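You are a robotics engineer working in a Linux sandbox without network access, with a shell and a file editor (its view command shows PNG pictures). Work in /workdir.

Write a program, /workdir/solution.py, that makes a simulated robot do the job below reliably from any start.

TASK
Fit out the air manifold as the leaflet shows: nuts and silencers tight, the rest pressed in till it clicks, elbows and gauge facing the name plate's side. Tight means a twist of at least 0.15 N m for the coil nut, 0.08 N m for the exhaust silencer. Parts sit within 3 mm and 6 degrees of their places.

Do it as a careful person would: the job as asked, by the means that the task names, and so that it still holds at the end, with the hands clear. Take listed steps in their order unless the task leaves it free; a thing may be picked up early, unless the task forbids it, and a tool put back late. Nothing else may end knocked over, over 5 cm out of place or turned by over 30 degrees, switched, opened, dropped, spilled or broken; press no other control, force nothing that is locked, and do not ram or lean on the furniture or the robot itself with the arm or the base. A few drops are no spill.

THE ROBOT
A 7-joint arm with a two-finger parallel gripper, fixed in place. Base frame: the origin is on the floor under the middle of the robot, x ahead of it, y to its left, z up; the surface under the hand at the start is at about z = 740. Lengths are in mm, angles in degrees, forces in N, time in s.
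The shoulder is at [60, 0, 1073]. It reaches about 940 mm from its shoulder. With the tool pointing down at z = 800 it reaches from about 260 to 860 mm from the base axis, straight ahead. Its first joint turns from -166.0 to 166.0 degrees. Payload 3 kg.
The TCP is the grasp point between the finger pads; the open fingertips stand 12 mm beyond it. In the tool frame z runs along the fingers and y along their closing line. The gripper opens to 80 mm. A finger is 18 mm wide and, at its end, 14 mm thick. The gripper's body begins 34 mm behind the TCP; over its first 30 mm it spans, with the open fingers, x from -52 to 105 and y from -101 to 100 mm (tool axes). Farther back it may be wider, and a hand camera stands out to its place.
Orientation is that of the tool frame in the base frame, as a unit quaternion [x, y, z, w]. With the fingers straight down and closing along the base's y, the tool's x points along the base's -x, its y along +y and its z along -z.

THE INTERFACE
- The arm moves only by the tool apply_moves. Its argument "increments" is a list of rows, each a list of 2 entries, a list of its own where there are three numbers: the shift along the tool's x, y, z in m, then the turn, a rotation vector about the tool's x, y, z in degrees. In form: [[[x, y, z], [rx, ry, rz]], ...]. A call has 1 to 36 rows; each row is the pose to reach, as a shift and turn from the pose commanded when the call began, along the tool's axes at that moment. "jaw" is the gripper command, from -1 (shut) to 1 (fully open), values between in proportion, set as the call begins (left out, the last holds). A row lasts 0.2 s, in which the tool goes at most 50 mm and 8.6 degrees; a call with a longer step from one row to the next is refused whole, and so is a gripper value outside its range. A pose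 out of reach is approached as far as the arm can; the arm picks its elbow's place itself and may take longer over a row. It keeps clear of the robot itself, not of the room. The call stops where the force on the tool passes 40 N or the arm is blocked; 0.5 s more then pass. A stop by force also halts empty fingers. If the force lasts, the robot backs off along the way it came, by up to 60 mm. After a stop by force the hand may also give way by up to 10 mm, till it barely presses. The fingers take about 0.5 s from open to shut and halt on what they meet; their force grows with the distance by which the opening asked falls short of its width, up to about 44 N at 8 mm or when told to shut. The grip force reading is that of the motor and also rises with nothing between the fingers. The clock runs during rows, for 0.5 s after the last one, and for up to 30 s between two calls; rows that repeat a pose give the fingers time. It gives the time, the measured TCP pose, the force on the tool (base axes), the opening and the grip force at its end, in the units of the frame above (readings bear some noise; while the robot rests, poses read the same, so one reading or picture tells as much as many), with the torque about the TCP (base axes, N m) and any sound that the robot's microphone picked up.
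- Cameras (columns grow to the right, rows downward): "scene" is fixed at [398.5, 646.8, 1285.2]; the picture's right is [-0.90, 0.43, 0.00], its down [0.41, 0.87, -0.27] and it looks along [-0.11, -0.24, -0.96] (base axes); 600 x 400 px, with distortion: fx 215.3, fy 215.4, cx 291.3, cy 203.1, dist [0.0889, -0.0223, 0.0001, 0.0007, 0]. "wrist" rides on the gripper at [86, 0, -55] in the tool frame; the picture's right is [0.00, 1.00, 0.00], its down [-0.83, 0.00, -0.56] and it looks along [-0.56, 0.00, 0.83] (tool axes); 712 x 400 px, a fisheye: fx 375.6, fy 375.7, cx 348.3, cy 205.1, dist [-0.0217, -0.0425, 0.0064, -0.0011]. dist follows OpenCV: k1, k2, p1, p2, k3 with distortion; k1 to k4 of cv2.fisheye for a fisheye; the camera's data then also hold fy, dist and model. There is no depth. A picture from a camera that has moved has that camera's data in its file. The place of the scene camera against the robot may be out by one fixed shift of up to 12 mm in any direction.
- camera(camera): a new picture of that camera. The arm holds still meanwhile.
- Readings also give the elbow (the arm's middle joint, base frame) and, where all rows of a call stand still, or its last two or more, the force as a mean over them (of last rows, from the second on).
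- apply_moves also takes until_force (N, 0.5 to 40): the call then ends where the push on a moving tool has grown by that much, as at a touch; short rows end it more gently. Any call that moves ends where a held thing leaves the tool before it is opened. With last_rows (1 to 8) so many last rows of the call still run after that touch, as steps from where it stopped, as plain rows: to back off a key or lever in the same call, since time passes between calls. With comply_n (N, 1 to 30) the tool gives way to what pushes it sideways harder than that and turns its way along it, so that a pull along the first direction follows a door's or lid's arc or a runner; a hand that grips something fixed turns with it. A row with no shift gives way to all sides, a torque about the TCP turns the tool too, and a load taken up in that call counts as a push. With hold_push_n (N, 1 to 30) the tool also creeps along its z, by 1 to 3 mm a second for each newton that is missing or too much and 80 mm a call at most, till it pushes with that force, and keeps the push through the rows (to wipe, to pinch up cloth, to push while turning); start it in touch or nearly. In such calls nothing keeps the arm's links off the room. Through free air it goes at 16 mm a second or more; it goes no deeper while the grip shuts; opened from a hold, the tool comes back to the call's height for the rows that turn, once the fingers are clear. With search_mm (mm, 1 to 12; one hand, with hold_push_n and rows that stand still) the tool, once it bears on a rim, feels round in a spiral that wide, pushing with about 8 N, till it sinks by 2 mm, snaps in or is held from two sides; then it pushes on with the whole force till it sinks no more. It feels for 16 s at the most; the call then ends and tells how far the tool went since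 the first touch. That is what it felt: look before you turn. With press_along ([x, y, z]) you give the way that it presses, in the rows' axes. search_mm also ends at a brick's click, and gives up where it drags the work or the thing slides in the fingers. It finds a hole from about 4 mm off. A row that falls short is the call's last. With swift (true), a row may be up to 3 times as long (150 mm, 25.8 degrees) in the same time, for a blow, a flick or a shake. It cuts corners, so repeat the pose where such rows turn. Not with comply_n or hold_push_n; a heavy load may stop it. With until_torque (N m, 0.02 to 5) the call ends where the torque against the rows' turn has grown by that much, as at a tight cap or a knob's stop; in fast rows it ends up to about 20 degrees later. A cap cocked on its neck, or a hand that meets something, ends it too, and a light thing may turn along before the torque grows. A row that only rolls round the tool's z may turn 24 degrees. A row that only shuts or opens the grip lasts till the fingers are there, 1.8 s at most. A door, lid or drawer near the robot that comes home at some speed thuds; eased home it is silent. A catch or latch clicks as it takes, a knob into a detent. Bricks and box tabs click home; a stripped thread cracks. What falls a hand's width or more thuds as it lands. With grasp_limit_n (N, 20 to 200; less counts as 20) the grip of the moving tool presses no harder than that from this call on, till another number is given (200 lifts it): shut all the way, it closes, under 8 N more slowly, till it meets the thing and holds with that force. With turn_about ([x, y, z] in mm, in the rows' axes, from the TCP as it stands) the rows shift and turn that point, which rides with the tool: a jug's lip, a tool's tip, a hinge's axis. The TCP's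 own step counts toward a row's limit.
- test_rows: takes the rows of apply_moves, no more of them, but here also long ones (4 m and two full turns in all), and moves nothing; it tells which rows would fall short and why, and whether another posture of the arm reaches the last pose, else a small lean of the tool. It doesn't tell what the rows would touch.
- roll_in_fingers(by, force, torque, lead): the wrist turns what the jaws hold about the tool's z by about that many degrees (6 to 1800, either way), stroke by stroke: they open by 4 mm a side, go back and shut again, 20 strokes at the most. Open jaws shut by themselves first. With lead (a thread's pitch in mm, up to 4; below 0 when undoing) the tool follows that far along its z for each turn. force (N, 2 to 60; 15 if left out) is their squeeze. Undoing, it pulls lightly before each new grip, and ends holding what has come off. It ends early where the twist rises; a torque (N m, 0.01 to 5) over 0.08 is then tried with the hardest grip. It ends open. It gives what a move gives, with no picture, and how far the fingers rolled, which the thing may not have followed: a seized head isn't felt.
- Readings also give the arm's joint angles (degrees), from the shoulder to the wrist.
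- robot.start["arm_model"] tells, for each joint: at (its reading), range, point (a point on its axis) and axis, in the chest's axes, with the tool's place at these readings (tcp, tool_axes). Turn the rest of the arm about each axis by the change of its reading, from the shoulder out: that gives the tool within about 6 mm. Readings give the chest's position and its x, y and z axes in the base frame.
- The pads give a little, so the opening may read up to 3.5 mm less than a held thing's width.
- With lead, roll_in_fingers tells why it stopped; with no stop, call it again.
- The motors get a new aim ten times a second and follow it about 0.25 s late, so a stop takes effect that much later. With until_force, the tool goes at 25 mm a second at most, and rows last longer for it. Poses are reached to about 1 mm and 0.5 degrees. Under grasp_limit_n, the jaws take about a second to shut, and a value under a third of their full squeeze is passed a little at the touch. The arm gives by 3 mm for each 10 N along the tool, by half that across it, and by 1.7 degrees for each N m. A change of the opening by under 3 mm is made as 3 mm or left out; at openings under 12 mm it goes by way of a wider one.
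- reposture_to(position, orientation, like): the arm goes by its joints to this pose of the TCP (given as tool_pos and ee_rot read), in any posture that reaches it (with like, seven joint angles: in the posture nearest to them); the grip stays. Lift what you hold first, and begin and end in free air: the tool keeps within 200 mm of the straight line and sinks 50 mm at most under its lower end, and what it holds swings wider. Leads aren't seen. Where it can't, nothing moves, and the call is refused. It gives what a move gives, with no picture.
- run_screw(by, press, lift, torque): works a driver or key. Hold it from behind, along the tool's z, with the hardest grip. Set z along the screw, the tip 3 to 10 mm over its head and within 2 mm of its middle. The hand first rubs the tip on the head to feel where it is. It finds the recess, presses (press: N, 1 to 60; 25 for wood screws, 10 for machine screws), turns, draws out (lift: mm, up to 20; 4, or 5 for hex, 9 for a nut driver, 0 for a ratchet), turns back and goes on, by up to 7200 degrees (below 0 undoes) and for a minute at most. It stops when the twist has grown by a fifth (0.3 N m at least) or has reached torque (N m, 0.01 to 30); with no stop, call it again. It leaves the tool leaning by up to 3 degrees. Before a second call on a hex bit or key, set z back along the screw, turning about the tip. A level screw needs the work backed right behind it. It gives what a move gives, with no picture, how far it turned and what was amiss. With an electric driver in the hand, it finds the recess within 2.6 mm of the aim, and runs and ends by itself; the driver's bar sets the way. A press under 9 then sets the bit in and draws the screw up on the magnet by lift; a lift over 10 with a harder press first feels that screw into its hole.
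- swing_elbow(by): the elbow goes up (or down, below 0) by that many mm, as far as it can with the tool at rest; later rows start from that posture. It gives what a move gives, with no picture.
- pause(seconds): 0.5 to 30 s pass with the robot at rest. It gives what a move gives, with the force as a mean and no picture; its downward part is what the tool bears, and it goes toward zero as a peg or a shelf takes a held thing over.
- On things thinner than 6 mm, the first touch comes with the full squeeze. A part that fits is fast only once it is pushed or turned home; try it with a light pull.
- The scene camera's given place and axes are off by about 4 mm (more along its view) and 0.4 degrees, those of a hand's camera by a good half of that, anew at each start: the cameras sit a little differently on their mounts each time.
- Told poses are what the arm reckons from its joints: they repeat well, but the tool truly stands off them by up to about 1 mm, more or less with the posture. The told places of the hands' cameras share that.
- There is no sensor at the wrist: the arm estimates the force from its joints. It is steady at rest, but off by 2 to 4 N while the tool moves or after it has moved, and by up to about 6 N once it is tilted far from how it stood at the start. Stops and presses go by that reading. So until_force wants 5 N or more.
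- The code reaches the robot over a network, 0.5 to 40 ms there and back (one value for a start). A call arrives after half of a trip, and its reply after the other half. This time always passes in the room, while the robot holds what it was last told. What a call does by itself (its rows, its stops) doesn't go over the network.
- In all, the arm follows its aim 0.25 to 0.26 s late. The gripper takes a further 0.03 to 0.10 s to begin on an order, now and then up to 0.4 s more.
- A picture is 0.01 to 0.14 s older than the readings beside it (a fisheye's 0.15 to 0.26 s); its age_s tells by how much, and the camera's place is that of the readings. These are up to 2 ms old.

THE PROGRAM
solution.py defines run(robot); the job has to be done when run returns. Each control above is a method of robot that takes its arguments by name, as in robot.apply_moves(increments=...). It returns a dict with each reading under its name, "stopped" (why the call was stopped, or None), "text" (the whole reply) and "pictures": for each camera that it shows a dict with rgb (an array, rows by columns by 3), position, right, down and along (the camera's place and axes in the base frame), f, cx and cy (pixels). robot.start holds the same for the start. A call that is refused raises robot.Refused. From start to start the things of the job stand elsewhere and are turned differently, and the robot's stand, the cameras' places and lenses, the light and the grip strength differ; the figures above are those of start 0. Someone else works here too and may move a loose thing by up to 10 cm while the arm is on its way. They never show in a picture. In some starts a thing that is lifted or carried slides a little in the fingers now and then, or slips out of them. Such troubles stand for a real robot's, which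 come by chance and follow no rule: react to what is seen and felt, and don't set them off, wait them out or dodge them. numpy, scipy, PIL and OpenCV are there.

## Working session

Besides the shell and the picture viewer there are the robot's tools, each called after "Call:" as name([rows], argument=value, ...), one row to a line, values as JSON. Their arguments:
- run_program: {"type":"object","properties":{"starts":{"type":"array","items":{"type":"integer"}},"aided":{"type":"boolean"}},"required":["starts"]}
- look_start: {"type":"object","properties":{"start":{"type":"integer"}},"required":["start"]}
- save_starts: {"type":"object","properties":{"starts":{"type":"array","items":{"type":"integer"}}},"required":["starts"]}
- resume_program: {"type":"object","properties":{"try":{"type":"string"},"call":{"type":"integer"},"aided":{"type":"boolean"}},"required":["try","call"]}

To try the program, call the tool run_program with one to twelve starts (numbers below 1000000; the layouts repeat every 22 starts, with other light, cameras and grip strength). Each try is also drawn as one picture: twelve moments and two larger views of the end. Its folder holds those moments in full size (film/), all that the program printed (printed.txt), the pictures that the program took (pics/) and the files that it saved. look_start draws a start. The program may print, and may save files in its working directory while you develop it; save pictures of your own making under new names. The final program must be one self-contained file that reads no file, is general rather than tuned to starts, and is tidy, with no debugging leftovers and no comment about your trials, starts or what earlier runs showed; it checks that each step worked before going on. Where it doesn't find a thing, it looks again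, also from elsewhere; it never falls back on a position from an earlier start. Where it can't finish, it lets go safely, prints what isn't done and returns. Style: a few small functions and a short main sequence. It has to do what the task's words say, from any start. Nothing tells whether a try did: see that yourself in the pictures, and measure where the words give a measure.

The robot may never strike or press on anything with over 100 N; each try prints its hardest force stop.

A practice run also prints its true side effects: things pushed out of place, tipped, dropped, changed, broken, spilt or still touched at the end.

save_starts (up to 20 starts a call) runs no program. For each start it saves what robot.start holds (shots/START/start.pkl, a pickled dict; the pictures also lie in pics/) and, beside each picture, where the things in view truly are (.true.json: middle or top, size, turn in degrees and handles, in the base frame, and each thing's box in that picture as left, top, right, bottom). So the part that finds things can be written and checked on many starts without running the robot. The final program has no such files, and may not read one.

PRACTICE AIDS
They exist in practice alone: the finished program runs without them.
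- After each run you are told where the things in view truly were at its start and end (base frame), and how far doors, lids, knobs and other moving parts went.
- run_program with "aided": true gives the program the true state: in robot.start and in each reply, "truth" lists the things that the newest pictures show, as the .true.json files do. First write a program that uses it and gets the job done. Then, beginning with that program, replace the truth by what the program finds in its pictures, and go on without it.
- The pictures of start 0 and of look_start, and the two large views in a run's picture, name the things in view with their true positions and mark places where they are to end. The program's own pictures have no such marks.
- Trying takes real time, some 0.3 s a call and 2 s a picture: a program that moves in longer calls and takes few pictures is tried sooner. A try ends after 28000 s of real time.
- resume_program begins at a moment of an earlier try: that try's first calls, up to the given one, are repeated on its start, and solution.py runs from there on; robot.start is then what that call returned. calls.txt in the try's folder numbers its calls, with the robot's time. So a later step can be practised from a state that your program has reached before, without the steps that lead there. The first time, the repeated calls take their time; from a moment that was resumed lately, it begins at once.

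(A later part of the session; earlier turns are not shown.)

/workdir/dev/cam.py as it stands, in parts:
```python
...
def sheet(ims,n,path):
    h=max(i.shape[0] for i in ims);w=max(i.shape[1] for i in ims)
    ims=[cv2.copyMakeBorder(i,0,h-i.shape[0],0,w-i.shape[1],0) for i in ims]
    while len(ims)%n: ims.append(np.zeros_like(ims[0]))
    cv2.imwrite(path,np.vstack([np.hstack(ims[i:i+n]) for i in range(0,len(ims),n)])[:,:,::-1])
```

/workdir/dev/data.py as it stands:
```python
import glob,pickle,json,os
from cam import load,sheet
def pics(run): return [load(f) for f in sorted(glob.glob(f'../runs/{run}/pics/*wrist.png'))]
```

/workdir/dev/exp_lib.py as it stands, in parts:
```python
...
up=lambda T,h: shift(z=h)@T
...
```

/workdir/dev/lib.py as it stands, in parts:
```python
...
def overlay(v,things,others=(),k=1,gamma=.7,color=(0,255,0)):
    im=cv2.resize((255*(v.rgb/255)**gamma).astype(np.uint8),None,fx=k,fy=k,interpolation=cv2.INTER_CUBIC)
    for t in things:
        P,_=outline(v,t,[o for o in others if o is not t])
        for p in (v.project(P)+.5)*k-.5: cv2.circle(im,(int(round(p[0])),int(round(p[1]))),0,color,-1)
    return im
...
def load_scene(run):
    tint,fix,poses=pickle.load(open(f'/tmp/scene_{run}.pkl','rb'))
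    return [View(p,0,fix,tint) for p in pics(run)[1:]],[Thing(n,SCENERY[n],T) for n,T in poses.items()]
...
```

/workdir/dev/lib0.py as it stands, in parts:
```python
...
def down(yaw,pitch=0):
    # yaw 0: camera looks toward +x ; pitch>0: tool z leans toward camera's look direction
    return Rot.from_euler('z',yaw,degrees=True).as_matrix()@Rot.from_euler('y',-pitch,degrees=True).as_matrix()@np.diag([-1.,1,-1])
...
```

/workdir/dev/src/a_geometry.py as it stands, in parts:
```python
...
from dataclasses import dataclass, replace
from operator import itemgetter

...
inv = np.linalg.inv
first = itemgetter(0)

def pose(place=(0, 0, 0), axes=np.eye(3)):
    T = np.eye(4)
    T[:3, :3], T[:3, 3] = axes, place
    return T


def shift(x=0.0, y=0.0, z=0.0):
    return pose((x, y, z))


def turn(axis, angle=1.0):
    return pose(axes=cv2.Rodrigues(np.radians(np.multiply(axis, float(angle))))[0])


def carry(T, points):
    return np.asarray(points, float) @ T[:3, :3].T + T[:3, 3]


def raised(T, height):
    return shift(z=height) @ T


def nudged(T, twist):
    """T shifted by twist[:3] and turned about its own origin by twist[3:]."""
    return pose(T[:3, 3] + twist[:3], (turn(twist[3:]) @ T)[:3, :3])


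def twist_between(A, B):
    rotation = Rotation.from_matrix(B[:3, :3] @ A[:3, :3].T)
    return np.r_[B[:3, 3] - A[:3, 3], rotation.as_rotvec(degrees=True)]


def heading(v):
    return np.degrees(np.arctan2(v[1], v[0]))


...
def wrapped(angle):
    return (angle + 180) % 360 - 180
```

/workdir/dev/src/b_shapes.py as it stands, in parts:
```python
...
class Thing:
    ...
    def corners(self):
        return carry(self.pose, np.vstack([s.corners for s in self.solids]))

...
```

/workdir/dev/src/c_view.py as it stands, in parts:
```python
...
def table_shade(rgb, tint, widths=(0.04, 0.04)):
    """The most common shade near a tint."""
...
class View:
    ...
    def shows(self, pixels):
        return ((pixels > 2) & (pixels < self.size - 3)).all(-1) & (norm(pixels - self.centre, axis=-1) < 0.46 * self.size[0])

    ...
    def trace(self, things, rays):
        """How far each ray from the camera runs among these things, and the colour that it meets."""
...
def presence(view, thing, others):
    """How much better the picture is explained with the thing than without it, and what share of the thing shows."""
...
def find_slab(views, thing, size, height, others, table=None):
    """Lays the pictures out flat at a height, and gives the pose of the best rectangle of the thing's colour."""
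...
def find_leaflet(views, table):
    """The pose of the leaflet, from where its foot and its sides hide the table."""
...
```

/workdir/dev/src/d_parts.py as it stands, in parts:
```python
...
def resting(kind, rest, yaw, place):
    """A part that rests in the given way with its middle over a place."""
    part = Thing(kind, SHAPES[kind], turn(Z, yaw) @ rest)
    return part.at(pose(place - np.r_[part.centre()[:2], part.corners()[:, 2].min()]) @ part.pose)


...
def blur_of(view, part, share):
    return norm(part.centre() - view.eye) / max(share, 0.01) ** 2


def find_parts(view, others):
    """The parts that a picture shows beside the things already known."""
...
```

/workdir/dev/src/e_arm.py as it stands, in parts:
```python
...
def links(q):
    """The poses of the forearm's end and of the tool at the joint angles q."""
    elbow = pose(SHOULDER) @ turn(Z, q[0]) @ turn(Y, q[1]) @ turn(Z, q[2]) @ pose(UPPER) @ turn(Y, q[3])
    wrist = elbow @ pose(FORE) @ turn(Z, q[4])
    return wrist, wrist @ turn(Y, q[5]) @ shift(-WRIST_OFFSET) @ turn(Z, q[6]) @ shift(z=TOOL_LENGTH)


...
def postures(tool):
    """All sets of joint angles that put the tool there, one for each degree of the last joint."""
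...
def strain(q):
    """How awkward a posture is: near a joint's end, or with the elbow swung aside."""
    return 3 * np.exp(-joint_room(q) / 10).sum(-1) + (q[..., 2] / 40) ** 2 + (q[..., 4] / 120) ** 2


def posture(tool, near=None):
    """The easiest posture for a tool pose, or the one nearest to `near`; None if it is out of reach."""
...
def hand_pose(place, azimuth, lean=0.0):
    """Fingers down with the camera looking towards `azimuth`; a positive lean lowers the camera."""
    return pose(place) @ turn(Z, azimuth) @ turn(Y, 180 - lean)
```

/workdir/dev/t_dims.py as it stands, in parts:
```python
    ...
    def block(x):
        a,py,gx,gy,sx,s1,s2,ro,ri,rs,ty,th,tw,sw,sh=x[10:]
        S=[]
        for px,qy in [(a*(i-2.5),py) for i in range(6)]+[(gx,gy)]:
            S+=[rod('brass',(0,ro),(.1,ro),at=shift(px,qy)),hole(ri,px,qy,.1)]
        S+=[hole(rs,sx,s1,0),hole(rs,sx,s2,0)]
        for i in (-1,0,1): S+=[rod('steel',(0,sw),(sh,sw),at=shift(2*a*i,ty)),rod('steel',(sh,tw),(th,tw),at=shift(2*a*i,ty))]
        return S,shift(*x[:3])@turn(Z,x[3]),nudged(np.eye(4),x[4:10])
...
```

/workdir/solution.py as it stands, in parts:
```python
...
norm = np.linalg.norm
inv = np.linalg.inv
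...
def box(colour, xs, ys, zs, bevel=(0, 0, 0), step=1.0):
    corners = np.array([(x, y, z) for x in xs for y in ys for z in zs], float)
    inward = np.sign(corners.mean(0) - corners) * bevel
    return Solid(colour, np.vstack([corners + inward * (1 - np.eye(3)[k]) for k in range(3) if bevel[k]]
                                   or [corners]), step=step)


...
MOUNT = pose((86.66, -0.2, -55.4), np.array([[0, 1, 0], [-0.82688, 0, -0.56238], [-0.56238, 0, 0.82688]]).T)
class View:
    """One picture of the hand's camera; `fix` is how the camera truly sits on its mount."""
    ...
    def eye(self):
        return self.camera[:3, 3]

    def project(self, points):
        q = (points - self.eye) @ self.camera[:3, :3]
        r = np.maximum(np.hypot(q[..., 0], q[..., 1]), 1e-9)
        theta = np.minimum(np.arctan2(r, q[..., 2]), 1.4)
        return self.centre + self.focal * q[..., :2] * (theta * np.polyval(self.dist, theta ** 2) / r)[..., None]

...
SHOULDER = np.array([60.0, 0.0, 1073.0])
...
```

```bash
cd /workdir/dev; cat >> src/e_arm.py <<'E'

class Trouble(Exception):
    """A step that did not work out."""


class Arm:
    """The robot's controls, in terms of poses. `tool` is the measured pose, `aim` the commanded one."""

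    def __init__(self, robot):
        self.robot, self.heard = robot, ""
        self.note(robot.start)

    def note(self, reply, aim=None):
        self.tool = pose(reply["tool_pos"], Rotation.from_quat(reply["ee_rot"]).as_matrix())
        self.aim = self.tool if aim is None or reply.get("stopped") else aim
        self.joints, self.gap = np.array(reply["joint angles"]), reply["finger_gap"]
        self.heard += "".join(line for line in reply.get("text", "").splitlines() if line.startswith("heard"))
        return reply

    def move(self, goal, step=30.0, still=0, **options):
        """Goes straight to a pose; tells whether nothing stopped it."""
        twist = twist_between(self.aim, goal)
        count = min(int(max(norm(twist[:3]) / step, norm(twist[3:]) / 7)) + 1, 36 - still)
        stations = [nudged(self.aim, twist * (k + 1) / count) for k in range(count)] + [goal] * still
        rows = [twist_between(np.eye(4), inv(self.aim) @ T) for T in stations]
        reply = self.robot.apply_moves(increments=[[(r[:3] / 1000).tolist(), r[3:].tolist()] for r in rows], **options)
        return not self.note(reply, None if "hold_push_n" in options else goal)["stopped"]

    def swing(self, joints):
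        """Goes to a posture by the joints, in stages that stay close to the even way there."""
        count = int(abs((joints - self.joints) / (60, 60, 60, 60, 80, 80, 170)).max()) + 1
        for q in np.linspace(self.joints, joints, count + 1)[1:]:
            T = links(q)[1]
            reply = self.robot.reposture_to(position=T[:3, 3].tolist(), like=q.tolist(),
                                            orientation=Rotation.from_matrix(T[:3, :3]).as_quat().tolist())
            if self.note(reply, T)["stopped"]:
                raise Trouble("the arm was stopped on its way")

    def grip(self, opening):
        self.move(self.aim, jaw=min(opening, 80) / 40 - 1)

    def push(self, force, **options):
        """Presses straight down."""
        self.move(self.aim, still=7, hold_push_n=force, press_along=(-self.aim[2, :3]).tolist(), **options)

    def picture(self):
        self.note(self.robot.pause(seconds=0.5), self.aim)
        return self.robot.camera(camera="wrist")["pictures"]["wrist"]


E
cat > src/f_room.py <<'E'
# ---------------------------------------------------------------- keeping clear

def spaced(a, b, step):
    return np.linspace(a, b, int(np.abs(np.subtract(b, a)).max() / step) + 2)


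def shell(step, *levels):
    """Points (x, y, z, radius) over a piece of the hand; each level is a rectangle (z, x0, x1, y0, y1)."""
    return np.array([(x, y, z, 0) for a, b in zip(levels, levels[1:]) for z, x0, x1, y0, y1 in spaced(a, b, step)
                     for x in spaced(x0, x1, step) for y in spaced(y0, y1, step)
                     if z == levels[0][0] or x in (x0, x1) or y in (y0, y1)])


FINGER_POINTS = shell(5, (12, -9, 9, 0, 14.5), (-6, -9, 9, 0, 16.5), (-21, -10, 10, 5, 26), (-34, -10, 10, 10, 26))
HAND_POINTS = np.vstack([shell(8, (-34, -17, 17, -102, 102), (-55, -25, 25, -102, 102), (-110, -25, 25, -102, 102)),
                         shell(8, (-47, -52, -25, -17, 17), (-85, -52, -25, -17, 17)),
                         shell(8, (-52, 75, 110, -16, 16), (-85, 25, 110, -16, 16)),
                         [(0, 0, z, 47) for z in range(-150, -291, -35)], [(0, -60, -150, 35)]])
ARM_POINTS = np.array([(0, 0, 0, 55), (0, -80, 0, 55)] + [(0, -80, z, 45) for z in (-60, -120, -180)]
                      + [(0, 0, z, 60) for z in (-240, -300, -384)], float)
FACES = np.array([turn(Z, a)[:3, 0] for a in range(0, 360, 30)] + [Z, LEAFLET_SLOPE[:3, 2]])
SURROUNDINGS = [box("room", (-1500, 1500), (360, 1500), (-100, 1500), step=999),
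                box("room", (-1500, -610), (-350, 360), (-100, 60), step=999),
                box("room", (610, 1500), (-350, 360), (-100, 60), step=999)]


class Room:
    """Things as upright prisms, so that whatever is clear of them can go straight up."""

    def __init__(self, things):
        planes, self.costs = [], {}
        for thing in things:
            level = thing.pose[:3, np.argmin(abs(thing.pose[2, :3]).round(1))]
            faces = FACES @ turn(Z, heading(level))[:3, :3].T
            planes += [np.c_[faces, -(carry(thing.pose, solid.corners) @ faces.T).max(0)]
                       for solid in thing.solids if np.ptp(solid.corners, axis=0).min() > 1]
        self.planes = np.array(planes)

    def distances(self, points):
        """For each prism that may be near, how far each of these points (x, y, z, radius) is from it."""
        low, high = (points[:, :3] - points[:, 3:]).min(0), (points[:, :3] + points[:, 3:]).max(0)
        normals, offsets = self.planes[..., :3], self.planes[..., 3]
        near = self.planes[(np.minimum(normals * low, normals * high).sum(2) + offsets).max(1) < 130]
        return (near[..., :3] @ points[:, :3].T + near[..., 3:]).max(1) - points[:, 3]

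    def gaps(self, joints, opening, load=None):
        """How far the arm in a posture stays from the table and from each thing near it."""
        wrist, tool = links(joints)
        finger = FINGER_POINTS + (0, opening / 2, 0, 0)
        local = [HAND_POINTS, finger, finger * (1, -1, 1, 1)] + ([] if load is None else [np.pad(load, ((0, 0), (0, 1)))])
        points = np.vstack([np.c_[carry(T, p[:, :3]), p[:, 3]] for T, p in ((tool, np.vstack(local)), (wrist, ARM_POINTS))])
        height = points[:, 2] - points[:, 3] - TABLE_TOP
        return np.r_[height.min(), self.distances(points).min(1)]

    def cost(self, tool, opening):
        """How awkward and how cramped a tool pose is; infinite if it can't be had."""
        key = (tool.round(2) + 0.0).tobytes(), opening
        if key not in self.costs:
            q = posture(tool)
            gaps = np.zeros(1) if q is None else self.gaps(q, opening)
            self.costs[key] = strain(q) + 6 * np.exp(-gaps / 3).sum() if gaps.min() > 1 else np.inf
        return self.costs[key]

    def free_way(self, postures, opening, load):
        """Whether the arm can swing through these postures in turn."""
        return all(self.gaps(q, opening, load).min() > 12 for a, b in zip(postures, postures[1:]) for q in spaced(a, b, 2))


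E
cat > t1.py <<'E'
from lib import *
print(len(FINGER_POINTS),len(HAND_POINTS))
V,th=load_scene('008_start24'); parts=[]
for v in V: parts+=find_parts(v,th+parts)
t0=time.time(); R=Room(th+parts+[Thing('room',SURROUNDINGS,th[0].pose)]); print(time.time()-t0,R.planes.shape)
T=hand_pose((560,120,830),30)
t0=time.time()
for k in range(100): q=posture(T)
print('ik',time.time()-t0); t0=time.time()
for k in range(100): g=R.gaps(q,20)
print('gaps',time.time()-t0,len(g),np.sort(g)[:8])
E
python3 t1.py
```

```text
242 1232
0.002364635467529297 (60, 14, 4)
ik 0.033606767654418945
gaps 0.18515229225158691 36 [ 3.  14.  29.3 33.1 35.1 36.9 44.  74. ]
```

```bash
cd /workdir/dev; python3 - <<'E'
s=open('src/f_room.py').read()
a=s.index('    def free_way')
s=s[:a]+'''    def is_open(self, joints, opening, load, margin=12):
        """Whether the arm may swing through a posture: well off all things, and above any part lying unseen."""
        gaps = self.gaps(joints, opening, load)
        return gaps.min() > margin and gaps[0] > 26 + margin

    def open_above(self, tool, level, near, opening, load):
        """The lowest open posture straight above a tool pose, from a level on."""
        for z in np.arange(max(level, tool[2, 3]), 1200, 10):
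            q = posture(raised(tool, z - tool[2, 3]), near)
            if q is not None and self.is_open(q, opening, load, 15):
                return q
        raise Trouble("there is no room above the hand")

    def way(self, tool, joints, goal, opening, load):
        """Postures to swing through from above one tool pose to above another, as low as is safe."""
        for retract in (False, True):
            for level in (0, 850, 890, 940):
                ends = [self.open_above(T, level, q, opening, load) for T, q in ((tool, joints), (goal, posture(goal)))]
                homes = [np.r_[heading(links(q)[1][:, 3] - np.r_[SHOULDER, 0]), 0, 0, 128, 0, 52, q[6]] for q in ends]
                way = [ends[0], *(homes if retract else ()), ends[1]]
                if all(self.is_open(q, opening, load) for a, b in zip(way, way[1:]) for q in spaced(a, b, 2)):
                    return way
        raise Trouble("there is no free way for the arm")


'''
open('src/f_room.py','w').write(s)
s=open('src/d_parts.py').read()
s=s.replace("return norm(part.centre() - view.eye) / max(share, 0.01) ** 2","return max(norm(part.centre() - view.eye), 200) / max(share, 0.01) ** 2")
open('src/d_parts.py','w').write(s)
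E
cat > src/g_plan.py <<'E'
# ---------------------------------------------------------------- planning

# Where a part may be pinched: the middle of the pads, the closing line, the width there, and a cost.
PINCHES = {
    "silencer": [((0, 0, 23), Y, 15, 0)],
    "coil": [((0, 0, 22), X, 28, 0), ((0, 0, 26), Y, 30, 2)],
    "nut": [((0, 0, 11), Y, 22.6, 0)],
    "plug": [((0, 0, 18), X, 26, 0), ((0, 2.5, 15), Y, 31, 5), ((0, 0, 9), Z, 34, 5)],
    "elbow": [((0, -3, 17), X, 14, 0), ((0, -8, 16), Y, 30, 5)],
    "cap": [((0, 0, 12), Y, 14, 0), ((0, 0, 16), Y, 14, 2)],
    "gauge": [((0, 0, 36), Y, 20, 0), ((0, 0, 33), X, 40.5, 5)],
}
ROUND = ("silencer", "nut", "cap")
RACKS = {"silencer": ("rack", THREAD_HOLES), "plug": ("plug rack", PEG_HOLES), "elbow": ("rack", STEM_HOLES),
         "cap": ("rack", STEM_HOLES), "gauge": ("rack", STEM_HOLES)}
ROUTES = (("block",), ("rack", "block"), ("table", "block"), ("table", "rack", "block"), ("table", "table", "block"))
PLAY, RELEASE = 10, 5  # by how much the jaws are wider than a part as they come to it, and as they leave it


@dataclass
class Move:
    """One pick and place: the part goes from `source` to `goal`; `grasp` is the tool's pose in the part's frame."""
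    cost: float
    part: Thing
    source: np.ndarray
    grasp: np.ndarray
    width: float
    goal: np.ndarray
    host: Thing


def alike(kind, T):
    """The poses of a part that can't be told from T."""
    return [T @ turn(Z, yaw) for yaw in range(0, 360, 12)] if kind in ROUND and abs(T[2, 2]) > 0.9 else [T]


def free_spots(room, table, near):
    """A few open places on the table within easy reach."""
    spots = carry(table.pose, [(x, y, 0) for x in range(-500, 501, 20) for y in range(-270, 271, 20)])
    openness = np.minimum(room.distances(np.pad(spots, ((0, 0), (0, 1)))).min(0), 100)
    strays = np.maximum(abs(norm((spots - SHOULDER)[:, :2], axis=1) - 560) - 100, 0)
    chosen = []
    for k in np.argsort(0.08 * norm(spots - near, axis=1) + 0.4 * strays - openness):
        if len(chosen) < 4 and openness[k] > 42 and all(norm(spots[k] - other) > 70 for other in chosen):
            chosen.append(spots[k])
    return chosen


class Planner:
    """Finds how to get one part to its seat: straight, by standing it up in a rack, or by laying it elsewhere first."""

    def __init__(self, part, seat, room, scenery, whim):
        self.kind, self.room, self.whim = part.name, room, whim
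        rack, holes = RACKS.get(self.kind, ("rack", ()))
        self.hosts = {"block": scenery["block"], "rack": scenery[rack], "table": scenery["table"]}
        self.goals = {
            "block": [(0, T) for T in alike(self.kind, seat)],
            "rack": [(0, scenery[rack].pose @ shift(*at) @ turn(Z, yaw)) for at in holes for yaw in range(0, 360, 15)],
            "table": [(drop / 2, raised(resting(self.kind, rest, yaw, spot).pose, drop))
                      for spot in free_spots(room, scenery["table"], part.centre())
                      for rest in RESTS[self.kind][0] + (SIDES if self.kind == "coil" else [])
                      for yaw in range(0, 360, 30) for drop in (0, 12)],
        }

    def grasps(self, T, leans):
        floor = Thing(self.kind, SHAPES[self.kind], T).corners()[:, 2].min()
        for source in alike(self.kind, T):
            for centre, axis, width, cost in PINCHES[self.kind]:
                closing = source[:3, :3] @ axis
                for side, lean in product((90, -90), leans) if abs(closing[2]) < 0.2 else ():
                    tool = hand_pose(carry(source, centre), heading(closing) + side, lean) @ shift(z=-3)
                    tool = raised(tool, max(0, floor + 2 - carry(tool, [(-9, 0, 12), (9, 0, 12)])[:, 2].min()))
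                    yield cost + (lean / 60) ** 2 + self.room.cost(tool, width + PLAY), source, inv(source) @ tool, width

    def moves(self, part, stage):
        """The best move to each goal of a stage, the cheapest first."""
        upright = stage == "block" and self.kind != "coil"
        grasps = {}
        for grasp in sorted(self.grasps(part.pose, (0,) if upright else range(-60, 31, 5)), key=first):
            if np.isfinite(grasp[0]):
                grasps.setdefault((grasp[2].round(1) + 0.0).tobytes(), grasp)
        moves = []
        for extra, goal in self.goals[stage]:
            options = [Move(cost + extra + self.room.cost(goal @ grasp, width + RELEASE) + self.whim(),
                            part, source, grasp, width, goal, self.hosts[stage])
                       for cost, source, grasp, width in grasps.values()
                       if (goal @ grasp)[2, 2] < -(0.995 if upright else 0.85 if stage == "block" else 0.33)]
            moves += [min(options, key=cost_of)] if options else []
        return sorted((move for move in moves if np.isfinite(move.cost)), key=cost_of)

    def first_move(self, part, route):
        """The move that begins a route, if all of the route can be done."""
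        return next((move for move in self.moves(part, route[0])[:40]
                     if len(route) == 1 or self.first_move(part.at(move.goal), route[1:])), None)


E
sed -i 's/^from operator import itemgetter/from itertools import product\nfrom operator import attrgetter, itemgetter/; s/^first = itemgetter(0)/first, cost_of = itemgetter(0), attrgetter("cost")/' src/a_geometry.py
cat > src/h_bench.py <<'E'
# ---------------------------------------------------------------- knowing the bench

COUNTS = {"silencer": 2, "coil": 3, "nut": 3, "plug": 3, "elbow": 3, "cap": 3, "gauge": 1}
SLABS = (("block", (268, 84), 34), ("rack", (220, 130), 20), ("plug rack", (190, 50), 16))


def sweep(arm, offset):
    """Pictures of the whole table from high up, along two arcs."""
    pictures = []
    for radius, lean, azimuths in ((360, -25, range(110, -51, -32)), (560, -10, range(-50, 111, 32))):
        for azimuth in np.add(azimuths, offset):
            tool = hand_pose(carry(pose(SHOULDER) @ turn(Z, azimuth), (radius, 0, 17)), azimuth, lean)
            arm.swing(posture(tool @ pose(-MOUNT[:3, 3])))
            pictures.append(arm.picture())
    return pictures


def find_scenery(views):
    """The table, the leaflet, the block and the racks."""
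    table, leaflet = (Thing(name, SCENERY[name], np.eye(4)) for name in ("table", "leaflet"))
    table.pose = find_slab(views, table, (1200, 700), TABLE_TOP, [])
    table.pose = table.pose @ turn(Z, 180 * (table.pose[:2, 1] @ table.pose[:2, 3] < 0))
    table.pose, _ = fit(views, table, [], (20, 20, 0.01, 0.01, 0.01, 2), (12, 8, 5, 3))
    leaflet.pose, _ = fit(views, leaflet.at(find_leaflet(views, table)), [], (10, 10, 0.01, 0.01, 0.01, 3), (8, 5, 3))
    scenery = [table, leaflet]
    for name, size, height in SLABS:
        slab = Thing(name, SCENERY[name], np.eye(4))
        rough = find_slab(views, slab, size, TABLE_TOP + height, scenery[1:], table)
        best = sorted(views, key=lambda v: norm(v.project(rough[:3, 3]) - v.centre) + norm(v.eye - rough[:3, 3]))[:5]
        fits = (fit(best, slab.at(rough @ shift(y=y) @ turn(Z, yaw)), scenery, (5, 5, 0.01, 0.01, 0.01, 3), (6, 4, 2), fix=np.eye(4))
                for y in (0, -10, 10, -20, 20) for yaw in (0, 180))
        slab.pose, agreement = max(fits, key=itemgetter(1))
        if agreement < 0.3:
            raise Trouble(f"the {name} was not found")
        scenery.append(slab)
    return {thing.name: thing for thing in scenery}


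class Bench:
    """What is known of the things on the table, and the ways to look at them and to move among them."""

    def __init__(self, arm):
        self.arm, self.fix, self.tint = arm, np.eye(4), None
        self.scenery, self.fitted, self.loose = {}, [], []
        self.held = None  # its pose is in the tool's frame
        self.spots = self.doubt = None  # places on the table, and how badly each needs a look
        self.chance = np.random.default_rng(0)

    def things(self, but=None):
        return [thing for thing in [*self.scenery.values(), *self.fitted, *self.loose] if thing is not but]

    def room(self, but=None):
        return Room(self.things(but) + [Thing("room", SURROUNDINGS, self.scenery["table"].pose)])

    def travel(self, goal):
        """Lifts the hand clear, swings it over and lowers it to a pose."""
        arm, load = self.arm, self.held.corners() if self.held else None
        way = self.room().way(arm.aim, arm.joints, goal, arm.gap, load)
        self.go_straight(raised(arm.aim, links(way[0])[1][2, 3] - arm.aim[2, 3]))
        for joints in way[1:]:
            arm.swing(joints)
        self.go_straight(goal)

    def go_straight(self, goal):
        if norm(twist_between(self.arm.aim, goal)) > 1 and not self.arm.move(goal, step=20):
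            raise Trouble("the hand was stopped")

    def look(self):
        return View(self.arm.picture(), self.arm.gap, self.fix, self.tint)

    def look_down_at(self, place, distance=200, azimuth=None):
        """A picture of a place from above, if wished with the camera looking towards an azimuth."""
        room, options = self.room(), []
        for az, lean, far in product(range(0, 360, 20), (-34, -20, -5, 10), (0, 50, 100)):
            tool = hand_pose(place, az, lean) @ pose(-MOUNT[:3, 3] - (distance + far) * MOUNT[:3, 2])
            wish = 0 if azimuth is None else (wrapped(az - azimuth) / 30) ** 2
            q = posture(tool)
            if q is not None:
                options.append((strain(q) + wish + ((lean + 30) / 25) ** 2 + far / 25, tool, q))
        self.arm.grip(80) if self.arm.gap < 75 else None
        for _, tool, q in sorted(options, key=first):
            if room.is_open(q, 80, None, 20):
                self.travel(tool)
                return self.look()
        raise Trouble("a place can't be looked at")

    def survey(self, offset=0):
        """Finds the scenery, learns how the camera sits by looking at the block from all sides, and finds the parts."""
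        pictures = sweep(self.arm, offset)
        self.tint = table_shade(np.vstack([p["rgb"][::4, ::4] for p in pictures]), (0.14, 0.05),
                                (0.12, 0.1, 0.08, 0.06, 0.05, 0.04, 0.04, 0.04))[:2]
        views = [View(picture, self.arm.gap, self.fix, self.tint) for picture in pictures]
        self.scenery = find_scenery(views)
        table, _, block, *racks = self.scenery.values()
        close = [self.look_down_at(carry(block.pose, (x, 0, 0)), 170, heading(block.pose[:, 0]) + yaw)
                 for x, yaw in ((-60, 0), (0, 90), (60, 180), (0, 270))]
        block.pose, _ = fit(close + views, block, self.things(block), (3, 3, 0.3, 0.02, 0.02, 1), (12, 6, 3, 2, 2), fix=self.fix)
        self.fix = inv(close[0].told) @ close[0].camera
        for rack in racks:
            rack.pose, _ = fit(views, rack, self.things(rack), (3, 3, 0.01, 0.01, 0.01, 1))
        spots = carry(table.pose, [(x, y, 10) for x in range(-560, 561, 35) for y in range(-315, 316, 35)])
        free = self.room().distances(np.pad(spots + 40 * Z, ((0, 0), (0, 1)))).min(0) > 0
        self.spots = spots[free & (norm(spots - SHOULDER, axis=1) < 1020)]
        self.doubt = np.ones(len(self.spots))
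        for view in close + views:
            self.take_stock(view)
        self.search(COUNTS, 12)

    def suspect(self, place):
        """Notes that a part may lie unseen about a place."""
        self.doubt += 3 * np.exp(-(norm((self.spots - place)[:, :2], axis=1) / 130) ** 2)

    def take_stock(self, view):
        """Brings the loose parts up to date with a picture: drops those that are gone, adds new and clearer ones."""
        unclear = []
        for part in list(self.loose):
            gain, share = presence(view, part, self.things(part))
            blur = blur_of(view, part, share)
            if blur < 450 and gain < (0.4 if part.blur else 0.2):
                self.loose.remove(part)
                self.suspect(part.centre())
            elif blur < 0.8 * part.blur:
                self.loose.remove(part)
                unclear.append(part)
        self.loose += find_parts(view, self.things())
        self.loose += [part for part in unclear if all(norm(part.centre() - p.centre()) > 20 for p in self.loose)]
        ranges = norm(self.spots - view.eye, axis=1)
        seen = view.shows(view.project(self.spots))
        seen &= view.trace(self.things(), (self.spots - view.eye) / ranges[:, None])[0] > ranges - 45
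        self.doubt[seen] = np.minimum(self.doubt, (ranges / 550) ** 2)[seen]

    def search(self, counts, looks):
        """Looks where a look is most needed, till so many parts of each kind are known."""
        for _ in range(looks):
            if all(sum(part.name == kind for part in self.loose) >= count for kind, count in counts.items()):
                return
            nearness = np.exp(-(norm(self.spots[:, None] - self.spots, axis=2) / 70) ** 2)
            k = np.argmax(nearness @ self.doubt ** 2)
            self.doubt = self.doubt * (1 - 0.8 * nearness[k]) + 0.02
            self.take_stock(self.look_down_at(self.spots[k], 230, self.chance.uniform(0, 360)))


E
cat > src/i_job.py <<'E'
# ---------------------------------------------------------------- the job

# How far above its seat a part meets the rim of its hole, and how far above it it may stand once it has gone in.
ENTRY = {"silencer": (5, 7), "coil": (41, 4), "nut": (9, 11), "plug": (8, 5), "elbow": (14, 6), "cap": (14, 6), "gauge": (14, 6)}
TWISTS = {"silencer": 0.12, "nut": 0.2}

# The leaflet's steps: each part and its seat on the block.
STEPS = ([("silencer", shift(*at)) for at in EXHAUSTS]
         + [("coil", shift(*at) @ turn(Z, 0)) for at in STEMS]
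         + [("nut", shift(*at, 32)) for at in STEMS]
         + [("plug", shift(x, y + 31, 14)) for x, y in STEMS]
         + [("elbow", shift(*at)) for at in PORTS[0:6:2]]
         + [("cap", shift(*at)) for at in PORTS[1:6:2]]
         + [("gauge", shift(*PORTS[6]))])


def next_move(bench, kind, seat, failures):
    """The best next move for any part of a kind, after a close look at that part."""
    for _ in range(8):
        bench.search({kind: 1}, 20)
        parts = [part for part in bench.loose if part.name == kind]
        planners = [Planner(part, seat, bench.room(part), bench.scenery, lambda: failures * bench.chance.random())
                    for part in parts]
        moves = ([move for move in map(Planner.first_move, planners, parts, [route] * len(parts)) if move] for route in ROUTES)
        move = min(next(filter(None, moves), []), key=lambda m: m.cost + m.part.blur / 30, default=None)
        doubtful = move.part if move else max(parts, key=attrgetter("blur"), default=None)
        if not doubtful or doubtful.blur <= 260:
            break
        bench.take_stock(bench.look_down_at(doubtful.centre()))
        doubtful.blur = 260
    if not move:
        raise Trouble(f"no {kind} can be brought to its seat" if parts else f"no {kind} was found")
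    return move


def take(bench, move):
    """Checks from just above that the part still lies there, and grips it."""
    arm, part = bench.arm, move.part
    arm.grip(move.width + 40)
    room, planned = bench.room(), move.source @ move.grasp
    bench.travel(links(room.open_above(raised(planned, 35), 0, posture(planned), arm.gap, None))[1])
    view = bench.look()
    bench.take_stock(view)
    if part not in bench.loose:
        raise Trouble(f"the {part.name} is no longer where it was")
    spread = (2, 2, 0.01, 0.01, 0.01, 6) if part.blur else (1, 1, 1, 2, 2, 6)
    before, (part.pose, _) = part.pose, fit([view], part, bench.things(part), spread, (10, 5, 3, 2))
    source = part.pose @ inv(before) @ move.source
    tool = pose((source @ move.grasp)[:3, 3], planned[:3, :3])
    if part.name not in ROUND or abs(source[2, 2]) < 0.9:
        tool = nudged(tool, twist_between(move.source, source) * (0, 0, 0, 0, 0, 1))
    if np.isinf(bench.room(part).cost(tool, move.width + PLAY)):
        raise Trouble(f"there is no room to grip the {part.name}")
    arm.move(raised(tool, arm.aim[2, 3] - tool[2, 3]), jaw=(move.width + PLAY) / 40 - 1)
    if not arm.move(tool, step=5, until_force=7) and arm.tool[2, 3] > tool[2, 3] + 4:
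        part.blur = np.inf
        raise Trouble(f"the hand met something on its way to the {part.name}")
    arm.grip(0)
    if not -4 < arm.gap - move.width < 2:
        part.blur = np.inf
        raise Trouble(f"the {part.name} was not gripped as meant")
    bench.loose.remove(part)
    bench.held = part.at(inv(nudged(tool, twist_between(tool, arm.tool) * (1, 1, 1, 0, 0, 0))) @ source)
    bench.held.pose = inv(move.grasp) if False else bench.held.pose


def sight(bench, move):
    """Sees from just above where the hole lies and how the part sits in the fingers; gives the part's goal."""
    view, host = bench.look(), move.host
    part = bench.held.at(view.tool @ bench.held.pose)
    part.pose, _ = fit([view], part, bench.things(), (1.5, 0.5, 0.7, 0.5, 2, 0.5), (8, 4, 2, 2), view.tool[:3, :3])
    bench.held.pose = inv(view.tool) @ part.pose
    seen, agreement = fit([view], host, bench.things(host) + [part], (1.5, 1.5, 0.7, 0.05, 0.05, 0.4), (8, 4, 2, 2))
    if agreement < 0.15:
        raise Trouble(f"the {host.name} is not where it was")
    return seen @ inv(host.pose) @ move.goal


def insert(bench, move):
    """Lowers the held part into its hole, feeling round for it if it bears on the rim; gives the part's goal."""
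    arm, (rim, inside) = bench.arm, ENTRY[move.part.name]
    bench.travel(raised(move.goal @ inv(bench.held.pose), rim + 7))
    goal = sight(bench, move)
    tool = goal @ inv(bench.held.pose)
    arm.move(raised(tool, rim + 5), still=1)
    arm.heard = ""
    arm.move(raised(tool, -2 if move.host.name == "block" else 1), step=3, until_force=6)
    if arm.tool[2, 3] > tool[2, 3] + inside:
        arm.push(10, search_mm=5)
    if arm.tool[2, 3] > tool[2, 3] + inside:
        raise Trouble(f"the {move.part.name} did not go into its hole")
    return goal


def press_home(arm):
    for force in (18, 26, 30, 30):
        if not any(sound in arm.heard for sound in ("snap", "click")):
            arm.push(force)
    return any(sound in arm.heard for sound in ("snap", "click"))


def screw_tight(arm, seat, twist):
    """Turns till the twist is reached, with the hand kept over the thread's middle."""
    for by in (200, 1000, 1000, 1000, 500):
        reply = arm.note(arm.robot.roll_in_fingers(by=by, lead=1.0, torque=twist))
        if "rose to the torque" in reply["text"]:
            return True
        arm.move(shift(*(seat - arm.aim)[:2, 3]) @ arm.aim)
    return False


def let_go(bench, width):
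    """Opens the jaws a little and lifts the hand straight off."""
    arm, bench.held = bench.arm, None
    arm.grip(width + RELEASE) if arm.gap < width + 3 else None
    arm.move(raised(arm.aim, 45), step=10)


def seat_part(bench, move):
    """Puts the held part on the block, makes it fast, and checks in a picture that it sits there."""
    arm, kind = bench.arm, move.part.name
    goal = insert(bench, move)
    fast = kind == "coil" or (screw_tight(arm, goal, TWISTS[kind]) if kind in TWISTS else press_home(arm))
    let_go(bench, move.width)
    arm.grip(60)
    view, part = bench.look(), replace(move.part, pose=goal, blur=0)
    part.pose, _ = fit([view], part, bench.things(), (0.5, 0.5, 3, 1, 1, 5), (10, 5, 3, 2))
    gain, _ = presence(view, part, bench.things())
    print("SEATED", kind, fast, round(gain, 2), twist_between(goal, part.pose))
    if not fast or gain < 0.2:
        bench.loose.append(part)
        raise Trouble(f"the {kind} is not fast in its seat")
    bench.fitted.append(part.at(move.goal))


def stand_in_rack(bench, move):
    goal = insert(bench, move)
    bench.loose.append(replace(move.part, pose=goal, blur=0))
    let_go(bench, move.width)


def lay_down(bench, tool):
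    """Sets the held part on the table from a tool pose."""
    arm = bench.arm
    bench.travel(raised(tool, 15))
    arm.move(tool, step=3, until_force=6)
    part, width = bench.held.at(arm.tool @ bench.held.pose), arm.gap
    bench.loose.append(replace(part, blur=np.inf))
    let_go(bench, width)


def free_the_hand(bench):
    """After a mishap: lays a held part down where there is room, or notes where a lost one may lie."""
    arm = bench.arm
    if bench.held and arm.gap > 5:
        room, part = bench.room(), bench.held.at(arm.tool @ bench.held.pose)
        tools = [resting(part.name, part.pose, yaw, spot + drop * Z).pose @ inv(bench.held.pose) for drop in (1, 8, 16, 30)
                 for spot in free_spots(room, bench.scenery["table"], part.centre()) for yaw in range(0, 360, 30)]
        lay_down(bench, min(tools, key=lambda T: room.cost(T, arm.gap + RELEASE) + T[2, 3] / 2))
    elif bench.held:
        bench.suspect(arm.tool[:3, 3])
    let_go(bench, arm.gap)


def fit_part(bench, kind, seat):
    """Brings a part of a kind to a seat, move by move, looking and planning anew after each move and each mishap."""
    failures = 0
    while failures < 8:
        try:
            move = next_move(bench, kind, bench.scenery["block"].pose @ seat, failures)
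            take(bench, move)
            if move.host.name == "block":
                return seat_part(bench, move)
            if move.host.name == "table":
                lay_down(bench, move.goal @ inv(bench.held.pose))
            else:
                stand_in_rack(bench, move)
            failures += 0.3
        except Trouble as trouble:
            print(f"Trying again: {trouble}.")
            failures += 1
            free_the_hand(bench)
    raise Trouble(f"the {kind} could not be fitted")


def run(robot):
    bench = Bench(Arm(robot))
    try:
        bench.survey()
        for kind, seat in STEPS:
            fit_part(bench, kind, seat)
        print("The manifold is fitted out.")
    except (Trouble, robot.Refused) as trouble:
        print(f"Stopped: {trouble}. Not fitted: {', '.join(kind for kind, _ in STEPS[len(bench.fitted):])}.")
    let_go(bench, bench.arm.gap)
E
cat > debug.py <<'E'


# ======== development logging ========
import pickle as _pk, time as _time
np.set_printoptions(precision=1,suppress=True,linewidth=220)
_S={'n':0,'t':0,'bench':None,'calls':0}
_note=Arm.note
def _log_note(self,reply,aim=None):
    r=_note(self,reply,aim); _S['t']=reply.get('t',0); _S['calls']+=1
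    extra=[l for l in reply.get('text','').split('\n') if l.split(':')[0] not in ('t','tool_pos','ee_rot','force','ft_torque','finger_gap','finger_force','joint angles','elbow','chest position','chest axes','mean force')]
    if _S['calls']>1: _LOG.write('%d t%.1f %s %s F%s gap %.1f %s\n'%(_S['calls']-1,_S['t'],_sys._getframe(1).f_code.co_name+'<'+_sys._getframe(2).f_code.co_name+'<'+_sys._getframe(3).f_code.co_name,reply['tool_pos'],reply['force'],reply['finger_gap'],' | '.join(extra)[:300])); _LOG.flush()
    return r
import sys as _sys
_LOG=open('log.txt','w')
Arm.note=_log_note
_print=print
def print(*a,**k):
    _print(*a,**k); _LOG.write('## '+' '.join(map(str,a))+'\n'); _LOG.flush()
def log(*a): _LOG.write('## '+' '.join(map(str,a))+'\n'); _LOG.flush()
def _dump(b):
    d=lambda ts:[(t.name,t.pose,t.blur) for t in ts]
    return dict(scenery=d(b.scenery.values()),fitted=d(b.fitted),loose=d(b.loose),held=d([b.held] if b.held else []),fix=b.fix,tint=b.tint,gap=b.arm.gap,tool=b.arm.tool,joints=b.arm.joints,spots=b.spots,doubt=b.doubt)
def _picture(self):
    self.note(self.robot.pause(seconds=0.5), self.aim)
    o=self.robot.camera(camera='wrist'); _S['calls']+=1; n=_S['calls']-1
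    who=_sys._getframe(2).f_code.co_name
    _pk.dump(dict(who=who,truth=o.get('truth'),state=_dump(_S['bench']),cam={k:v for k,v in o['pictures']['wrist'].items() if k!='rgb'}),open('v%04d.pkl'%n,'wb'))
    log('picture',n,who)
    return o['pictures']['wrist']
Arm.picture=_picture
_init=Bench.__init__
def _binit(self,arm): _init(self,arm); _S['bench']=self
Bench.__init__=_binit
_survey=Bench.survey
def _bsurvey(self,*a):
    _survey(self,*a); print('survey',_S['t'],'cpu',round(_time.process_time()),'fix',twist_between(np.eye(4),self.fix),'parts',len(self.loose),{k:sum(p.name==k for p in self.loose) for k in COUNTS if sum(p.name==k for p in self.loose)!=COUNTS[k]})
    _pk.dump(_dump(self),open('survey.pkl','wb'))
Bench.survey=_bsurvey
_take=take
def take(bench,move):
    T=move.source@move.grasp; G=move.goal@move.grasp; lean=lambda T:round(np.degrees(np.arcsin(-T[2,0])))
    log('MOVE',move.part.name,move.part.centre(),'->',move.host.name,move.goal[:3,3],'w',move.width,'lean',lean(T),lean(G),'cost %.1f'%move.cost,'cpu',round(_time.process_time()))
    return _take(bench,move)
_fit=fit
def fit(views,thing,others,*a,**k):
    r=_fit(views,thing,others,*a,**k); who=_sys._getframe(1).f_code.co_name
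    if who in('take','sight','seat_part','survey'):
        tw=twist_between(thing.pose,r[0]); R=views[0].tool[:3,:3]; log('  fit',who,thing.name,'tool axes',R.T@tw[:3],R.T@tw[3:],'agree %.2f'%r[1])
    return r
E
cat > mk.sh <<'E'
# sh mk.sh [extra.py ...]: development build; "sh mk.sh final" builds the clean one
if [ "$1" = final ]; then cat src/*.py > ../solution.py; else cat src/*.py debug.py "$@" > ../solution.py; fi
E
cat > x_survey.py <<'E'
def run(robot):
    bench=Bench(Arm(robot)); bench.survey()
    for p in sorted(bench.loose,key=lambda p:heading(p.centre())):
        if p in bench.loose and p.blur>260: bench.take_stock(bench.look_down_at(p.centre()))
    _pk.dump(_dump(bench),open('final.pkl','wb'))
    print('t',_S['t'],'cpu',round(_time.process_time()),len(bench.loose),[p.name for p in bench.loose if p.blur>260])
E
sh mk.sh x_survey.py
python3 -c "
from lib import *
print('ok')"
```

```text
ok
```

Call:
run_program(starts=[33], aided=true)

```text
start 33: the program ran to its end; ended at 119 s after 82 calls; force stops 0; side effects: none; picture: runs/013_start33/film.png
truly, at the start (base frame, mm): manifold block middle [549.0, 526.0, 777.0], turned -42.0 degrees; solenoid coil middle [406.0, 364.0, 756.0], turned 59.0 degrees; solenoid coil middle [602.0, 264.0, 756.0], turned -14.0 degrees; solenoid coil middle [634.0, 146.0, 756.0], turned 154.0 degrees; coil nut middle [405.0, 437.0, 746.0], turned 36.0 degrees; coil plug middle [378.0, 486.0, 753.0], turned 56.0 degrees; elbow fitting middle [340.0, 549.0, 747.0], turned 26.0 degrees; blanking cap middle [118.0, 614.0, 747.0], turned 126.0 degrees; coil nut middle [474.0, 453.0, 746.0], turned -11.0 degrees; coil plug middle [885.0, 263.0, 753.0], turned -151.0 degrees; elbow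 fitting middle [169.0, 685.0, 747.0], turned -3.0 degrees; blanking cap middle [195.0, 578.0, 747.0], turned 52.0 degrees; coil nut middle [655.0, 379.0, 746.0], turned 45.0 degrees; coil plug middle [684.0, 244.0, 753.0], turned 64.0 degrees; elbow fitting middle [594.0, 609.0, 747.0], turned -100.0 degrees; blanking cap middle [290.0, 428.0, 747.0], turned 58.0 degrees
truly, at the end (base frame, mm): manifold block middle [549.0, 526.0, 777.0], turned -42.0 degrees; solenoid coil middle [406.0, 364.0, 756.0], turned 59.0 degrees; solenoid coil middle [602.0, 264.0, 756.0], turned -14.0 degrees; coil nut middle [405.0, 437.0, 746.0], turned 36.0 degrees; coil plug middle [378.0, 486.0, 753.0], turned 56.0 degrees; elbow fitting middle [340.0, 549.0, 747.0], turned 26.0 degrees; blanking cap middle [118.0, 614.0, 747.0], turned 126.0 degrees; coil nut middle [474.0, 453.0, 746.0], turned -11.0 degrees; coil plug middle [885.0, 263.0, 753.0], turned -151.0 degrees; elbow fitting middle [169.0, 685.0, 747.0], turned -3.0 degrees; blanking cap middle [195.0, 578.0, 747.0], turned 52.0 degrees; coil nut middle [655.0, 379.0, 746.0], turned 45.0 degrees; coil plug middle [684.0, 244.0, 753.0], turned 64.0 degrees; blanking cap middle [290.0, 428.0, 747.0], turned 58.0 degrees; exhaust silencer middle [286.0, 574.0, 748.0], turned 10.0 degrees; exhaust silencer middle [357.0, 777.0, 748.0], turned -6.0 degrees
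survey 60.4 cpu 16 fix [ 0.7  1.9  1.6  0.1 -0.2  0.1] parts 19 {'elbow': 4}
t 118.5 cpu 24 22 ['cap', 'elbow', 'elbow']
```

```bash
cd /workdir/dev; ls ../runs/013_start33 | head -8; ls ../runs/013_start33/pics | tail -3; grep -v -E "swing|pause|picture<|move<" ../runs/013_start33/log.txt | head -30 | cut -c1-150
cat >> lib.py <<'E'
def rundir(r): return _g.glob(f'../runs/{r}*')[0] if '_' not in str(r) else f'../runs/{r}'
def things_of(rows): return [Thing(n,SHAPES.get(n) or SCENERY[n],T,b) for n,T,b in rows]
def load_view(run,n,fix=None):
    d=pickle.load(open(f'{rundir(run)}/v{n:04d}.pkl','rb')); st=d['state']
    p=dict(d['cam']); p['rgb']=cv2.imread(f'{rundir(run)}/pics/{n:03d}_wrist.png')[:,:,::-1].copy()
    if fix is not None: st['fix'],st['tint']=fix
    return View(p,st['gap'],st['fix'],st['tint']),d
def numbers(run,who=None):
    L=[l.split() for l in open(f'{rundir(run)}/log.txt') if l.startswith('## picture')]
    return [int(l[2]) for l in L if who is None or l[3] in who]
def label(im,text,at=(3,14)): cv2.putText(im,text,tuple(int(a) for a in at),0,.45,(255,0,255)); return im
E
cat > t1.py <<'E'
from lib import *
run='013_start33'; F=pickle.load(open(f'../runs/{run}/final.pkl','rb')); sc=things_of(F['scenery']); L=things_of(F['loose'])
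for p in L: print(p.name,p.centre(),round(p.blur),end=' | ')
ims=[]
for n in numbers(run)[12:][:2]+numbers(run)[-4:]:
    v,d=load_view(run,n,(F['fix'],F['tint'])); im=overlay(v,L+sc[2:],sc+L)
    for p in L: label(im,p.name,v.project(p.centre())+(14,-14))
    ims.append(label(im,str(n)))
sheet(ims,2,'/tmp/a.png')
E
python3 t1.py
```

```text
calls.txt
film
film.png
final.pkl
log.txt
pics
printed.txt
solution.py
095_wrist.png
098_wrist.json
098_wrist.png
## picture 3 survey
## picture 6 survey
## picture 9 survey
## picture 12 survey
## picture 15 survey
## picture 18 survey
## picture 21 survey
## picture 24 survey
## picture 27 survey
## picture 30 survey
## picture 33 survey
## picture 36 survey
## picture 40 look_down_at
## picture 43 look_down_at
## picture 46 look_down_at
## picture 51 look_down_at
##   fit survey block tool axes [-0.1 -0.5  0.1] [-0.  0. -0.] agree 0.51
##   fit survey rack tool axes [-0.8  2.3 -0.4] [ 0.1  0.  -0.2] agree 0.30
##   fit survey plug rack tool axes [0.8 1.6 0.4] [-0.1 -0.   0.1] agree 0.56
## survey 60.4 cpu 16 fix [ 0.7  1.9  1.6  0.1 -0.2  0.1] parts 19 {'elbow': 4}
## picture 55 look_down_at
## picture 58 look_down_at
## picture 61 look_down_at
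## picture 64 look_down_at
## picture 67 look_down_at
## picture 73 look_down_at
## picture 76 look_down_at
## picture 79 look_down_at
## picture 82 look_down_at
## t 118.5 cpu 24 22 ['cap', 'elbow', 'elbow']
plug [379.8 485.2 753. ] 249 | elbow [595.1 608.4 747. ] 229 | nut [475.3 452.5 746.1] 257 | coil [634.2 145.1 756.1] 203 | coil [603.1 263.3 756.1] 237 | plug [684.6 242.5 753.1] 235 | plug [886.1 262.9 753.1] 207 | nut [656.2 378.  746.1] 214 | coil [406.6 364.1 756.1] 203 | cap [290.4 427.4 747. ] 269 | nut [405.8 437.2 746.1] 215 | gauge [456.5 713.3 750. ] 204 | silencer [358.3 776.5 748.3] 246 | gauge [573.1 872.5 750. ] 215 | gauge [545.3 790.5 750. ] 204 | elbow [555.8 773.7 747. ] 493 | elbow [516.9 814.4 746.9] 404 | elbow [341.  549.1 747. ] 209 | silencer [286.1 574.2 748.3] 218 | cap [195.5 577.9 747. ] 218 | cap [118.9 614.  747. ] 235 | elbow [169.7 684.7 747. ] 245 | [ WARN:0@0.349] global loadsave.cpp:275 findDecoder imread_('../runs/013_start33/pics/040_wrist.png'): can't open/read file: check file path/integrity
Traceback (most recent call last):
  File "/workdir/dev/t1.py", line 6, in <module>
    v,d=load_view(run,n,(F['fix'],F['tint'])); im=overlay(v,L+sc[2:],sc+L)
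        ~~~~~~~~~^^^^^^^^^^^^^^^^^^^^^^^^^^^^
  File "/workdir/dev/lib.py", line 29, in load_view
    p=dict(d['cam']); p['rgb']=cv2.imread(f'{rundir(run)}/pics/{n:03d}_wrist.png')[:,:,::-1].copy()
                               ~~~~~~~~~~~~~~~~~~~~~~~~~~~~~~~~~~~~~~~~~~~~~~~~~~~^^^^^^^^^^
TypeError: 'NoneType' object is not subscriptable
```

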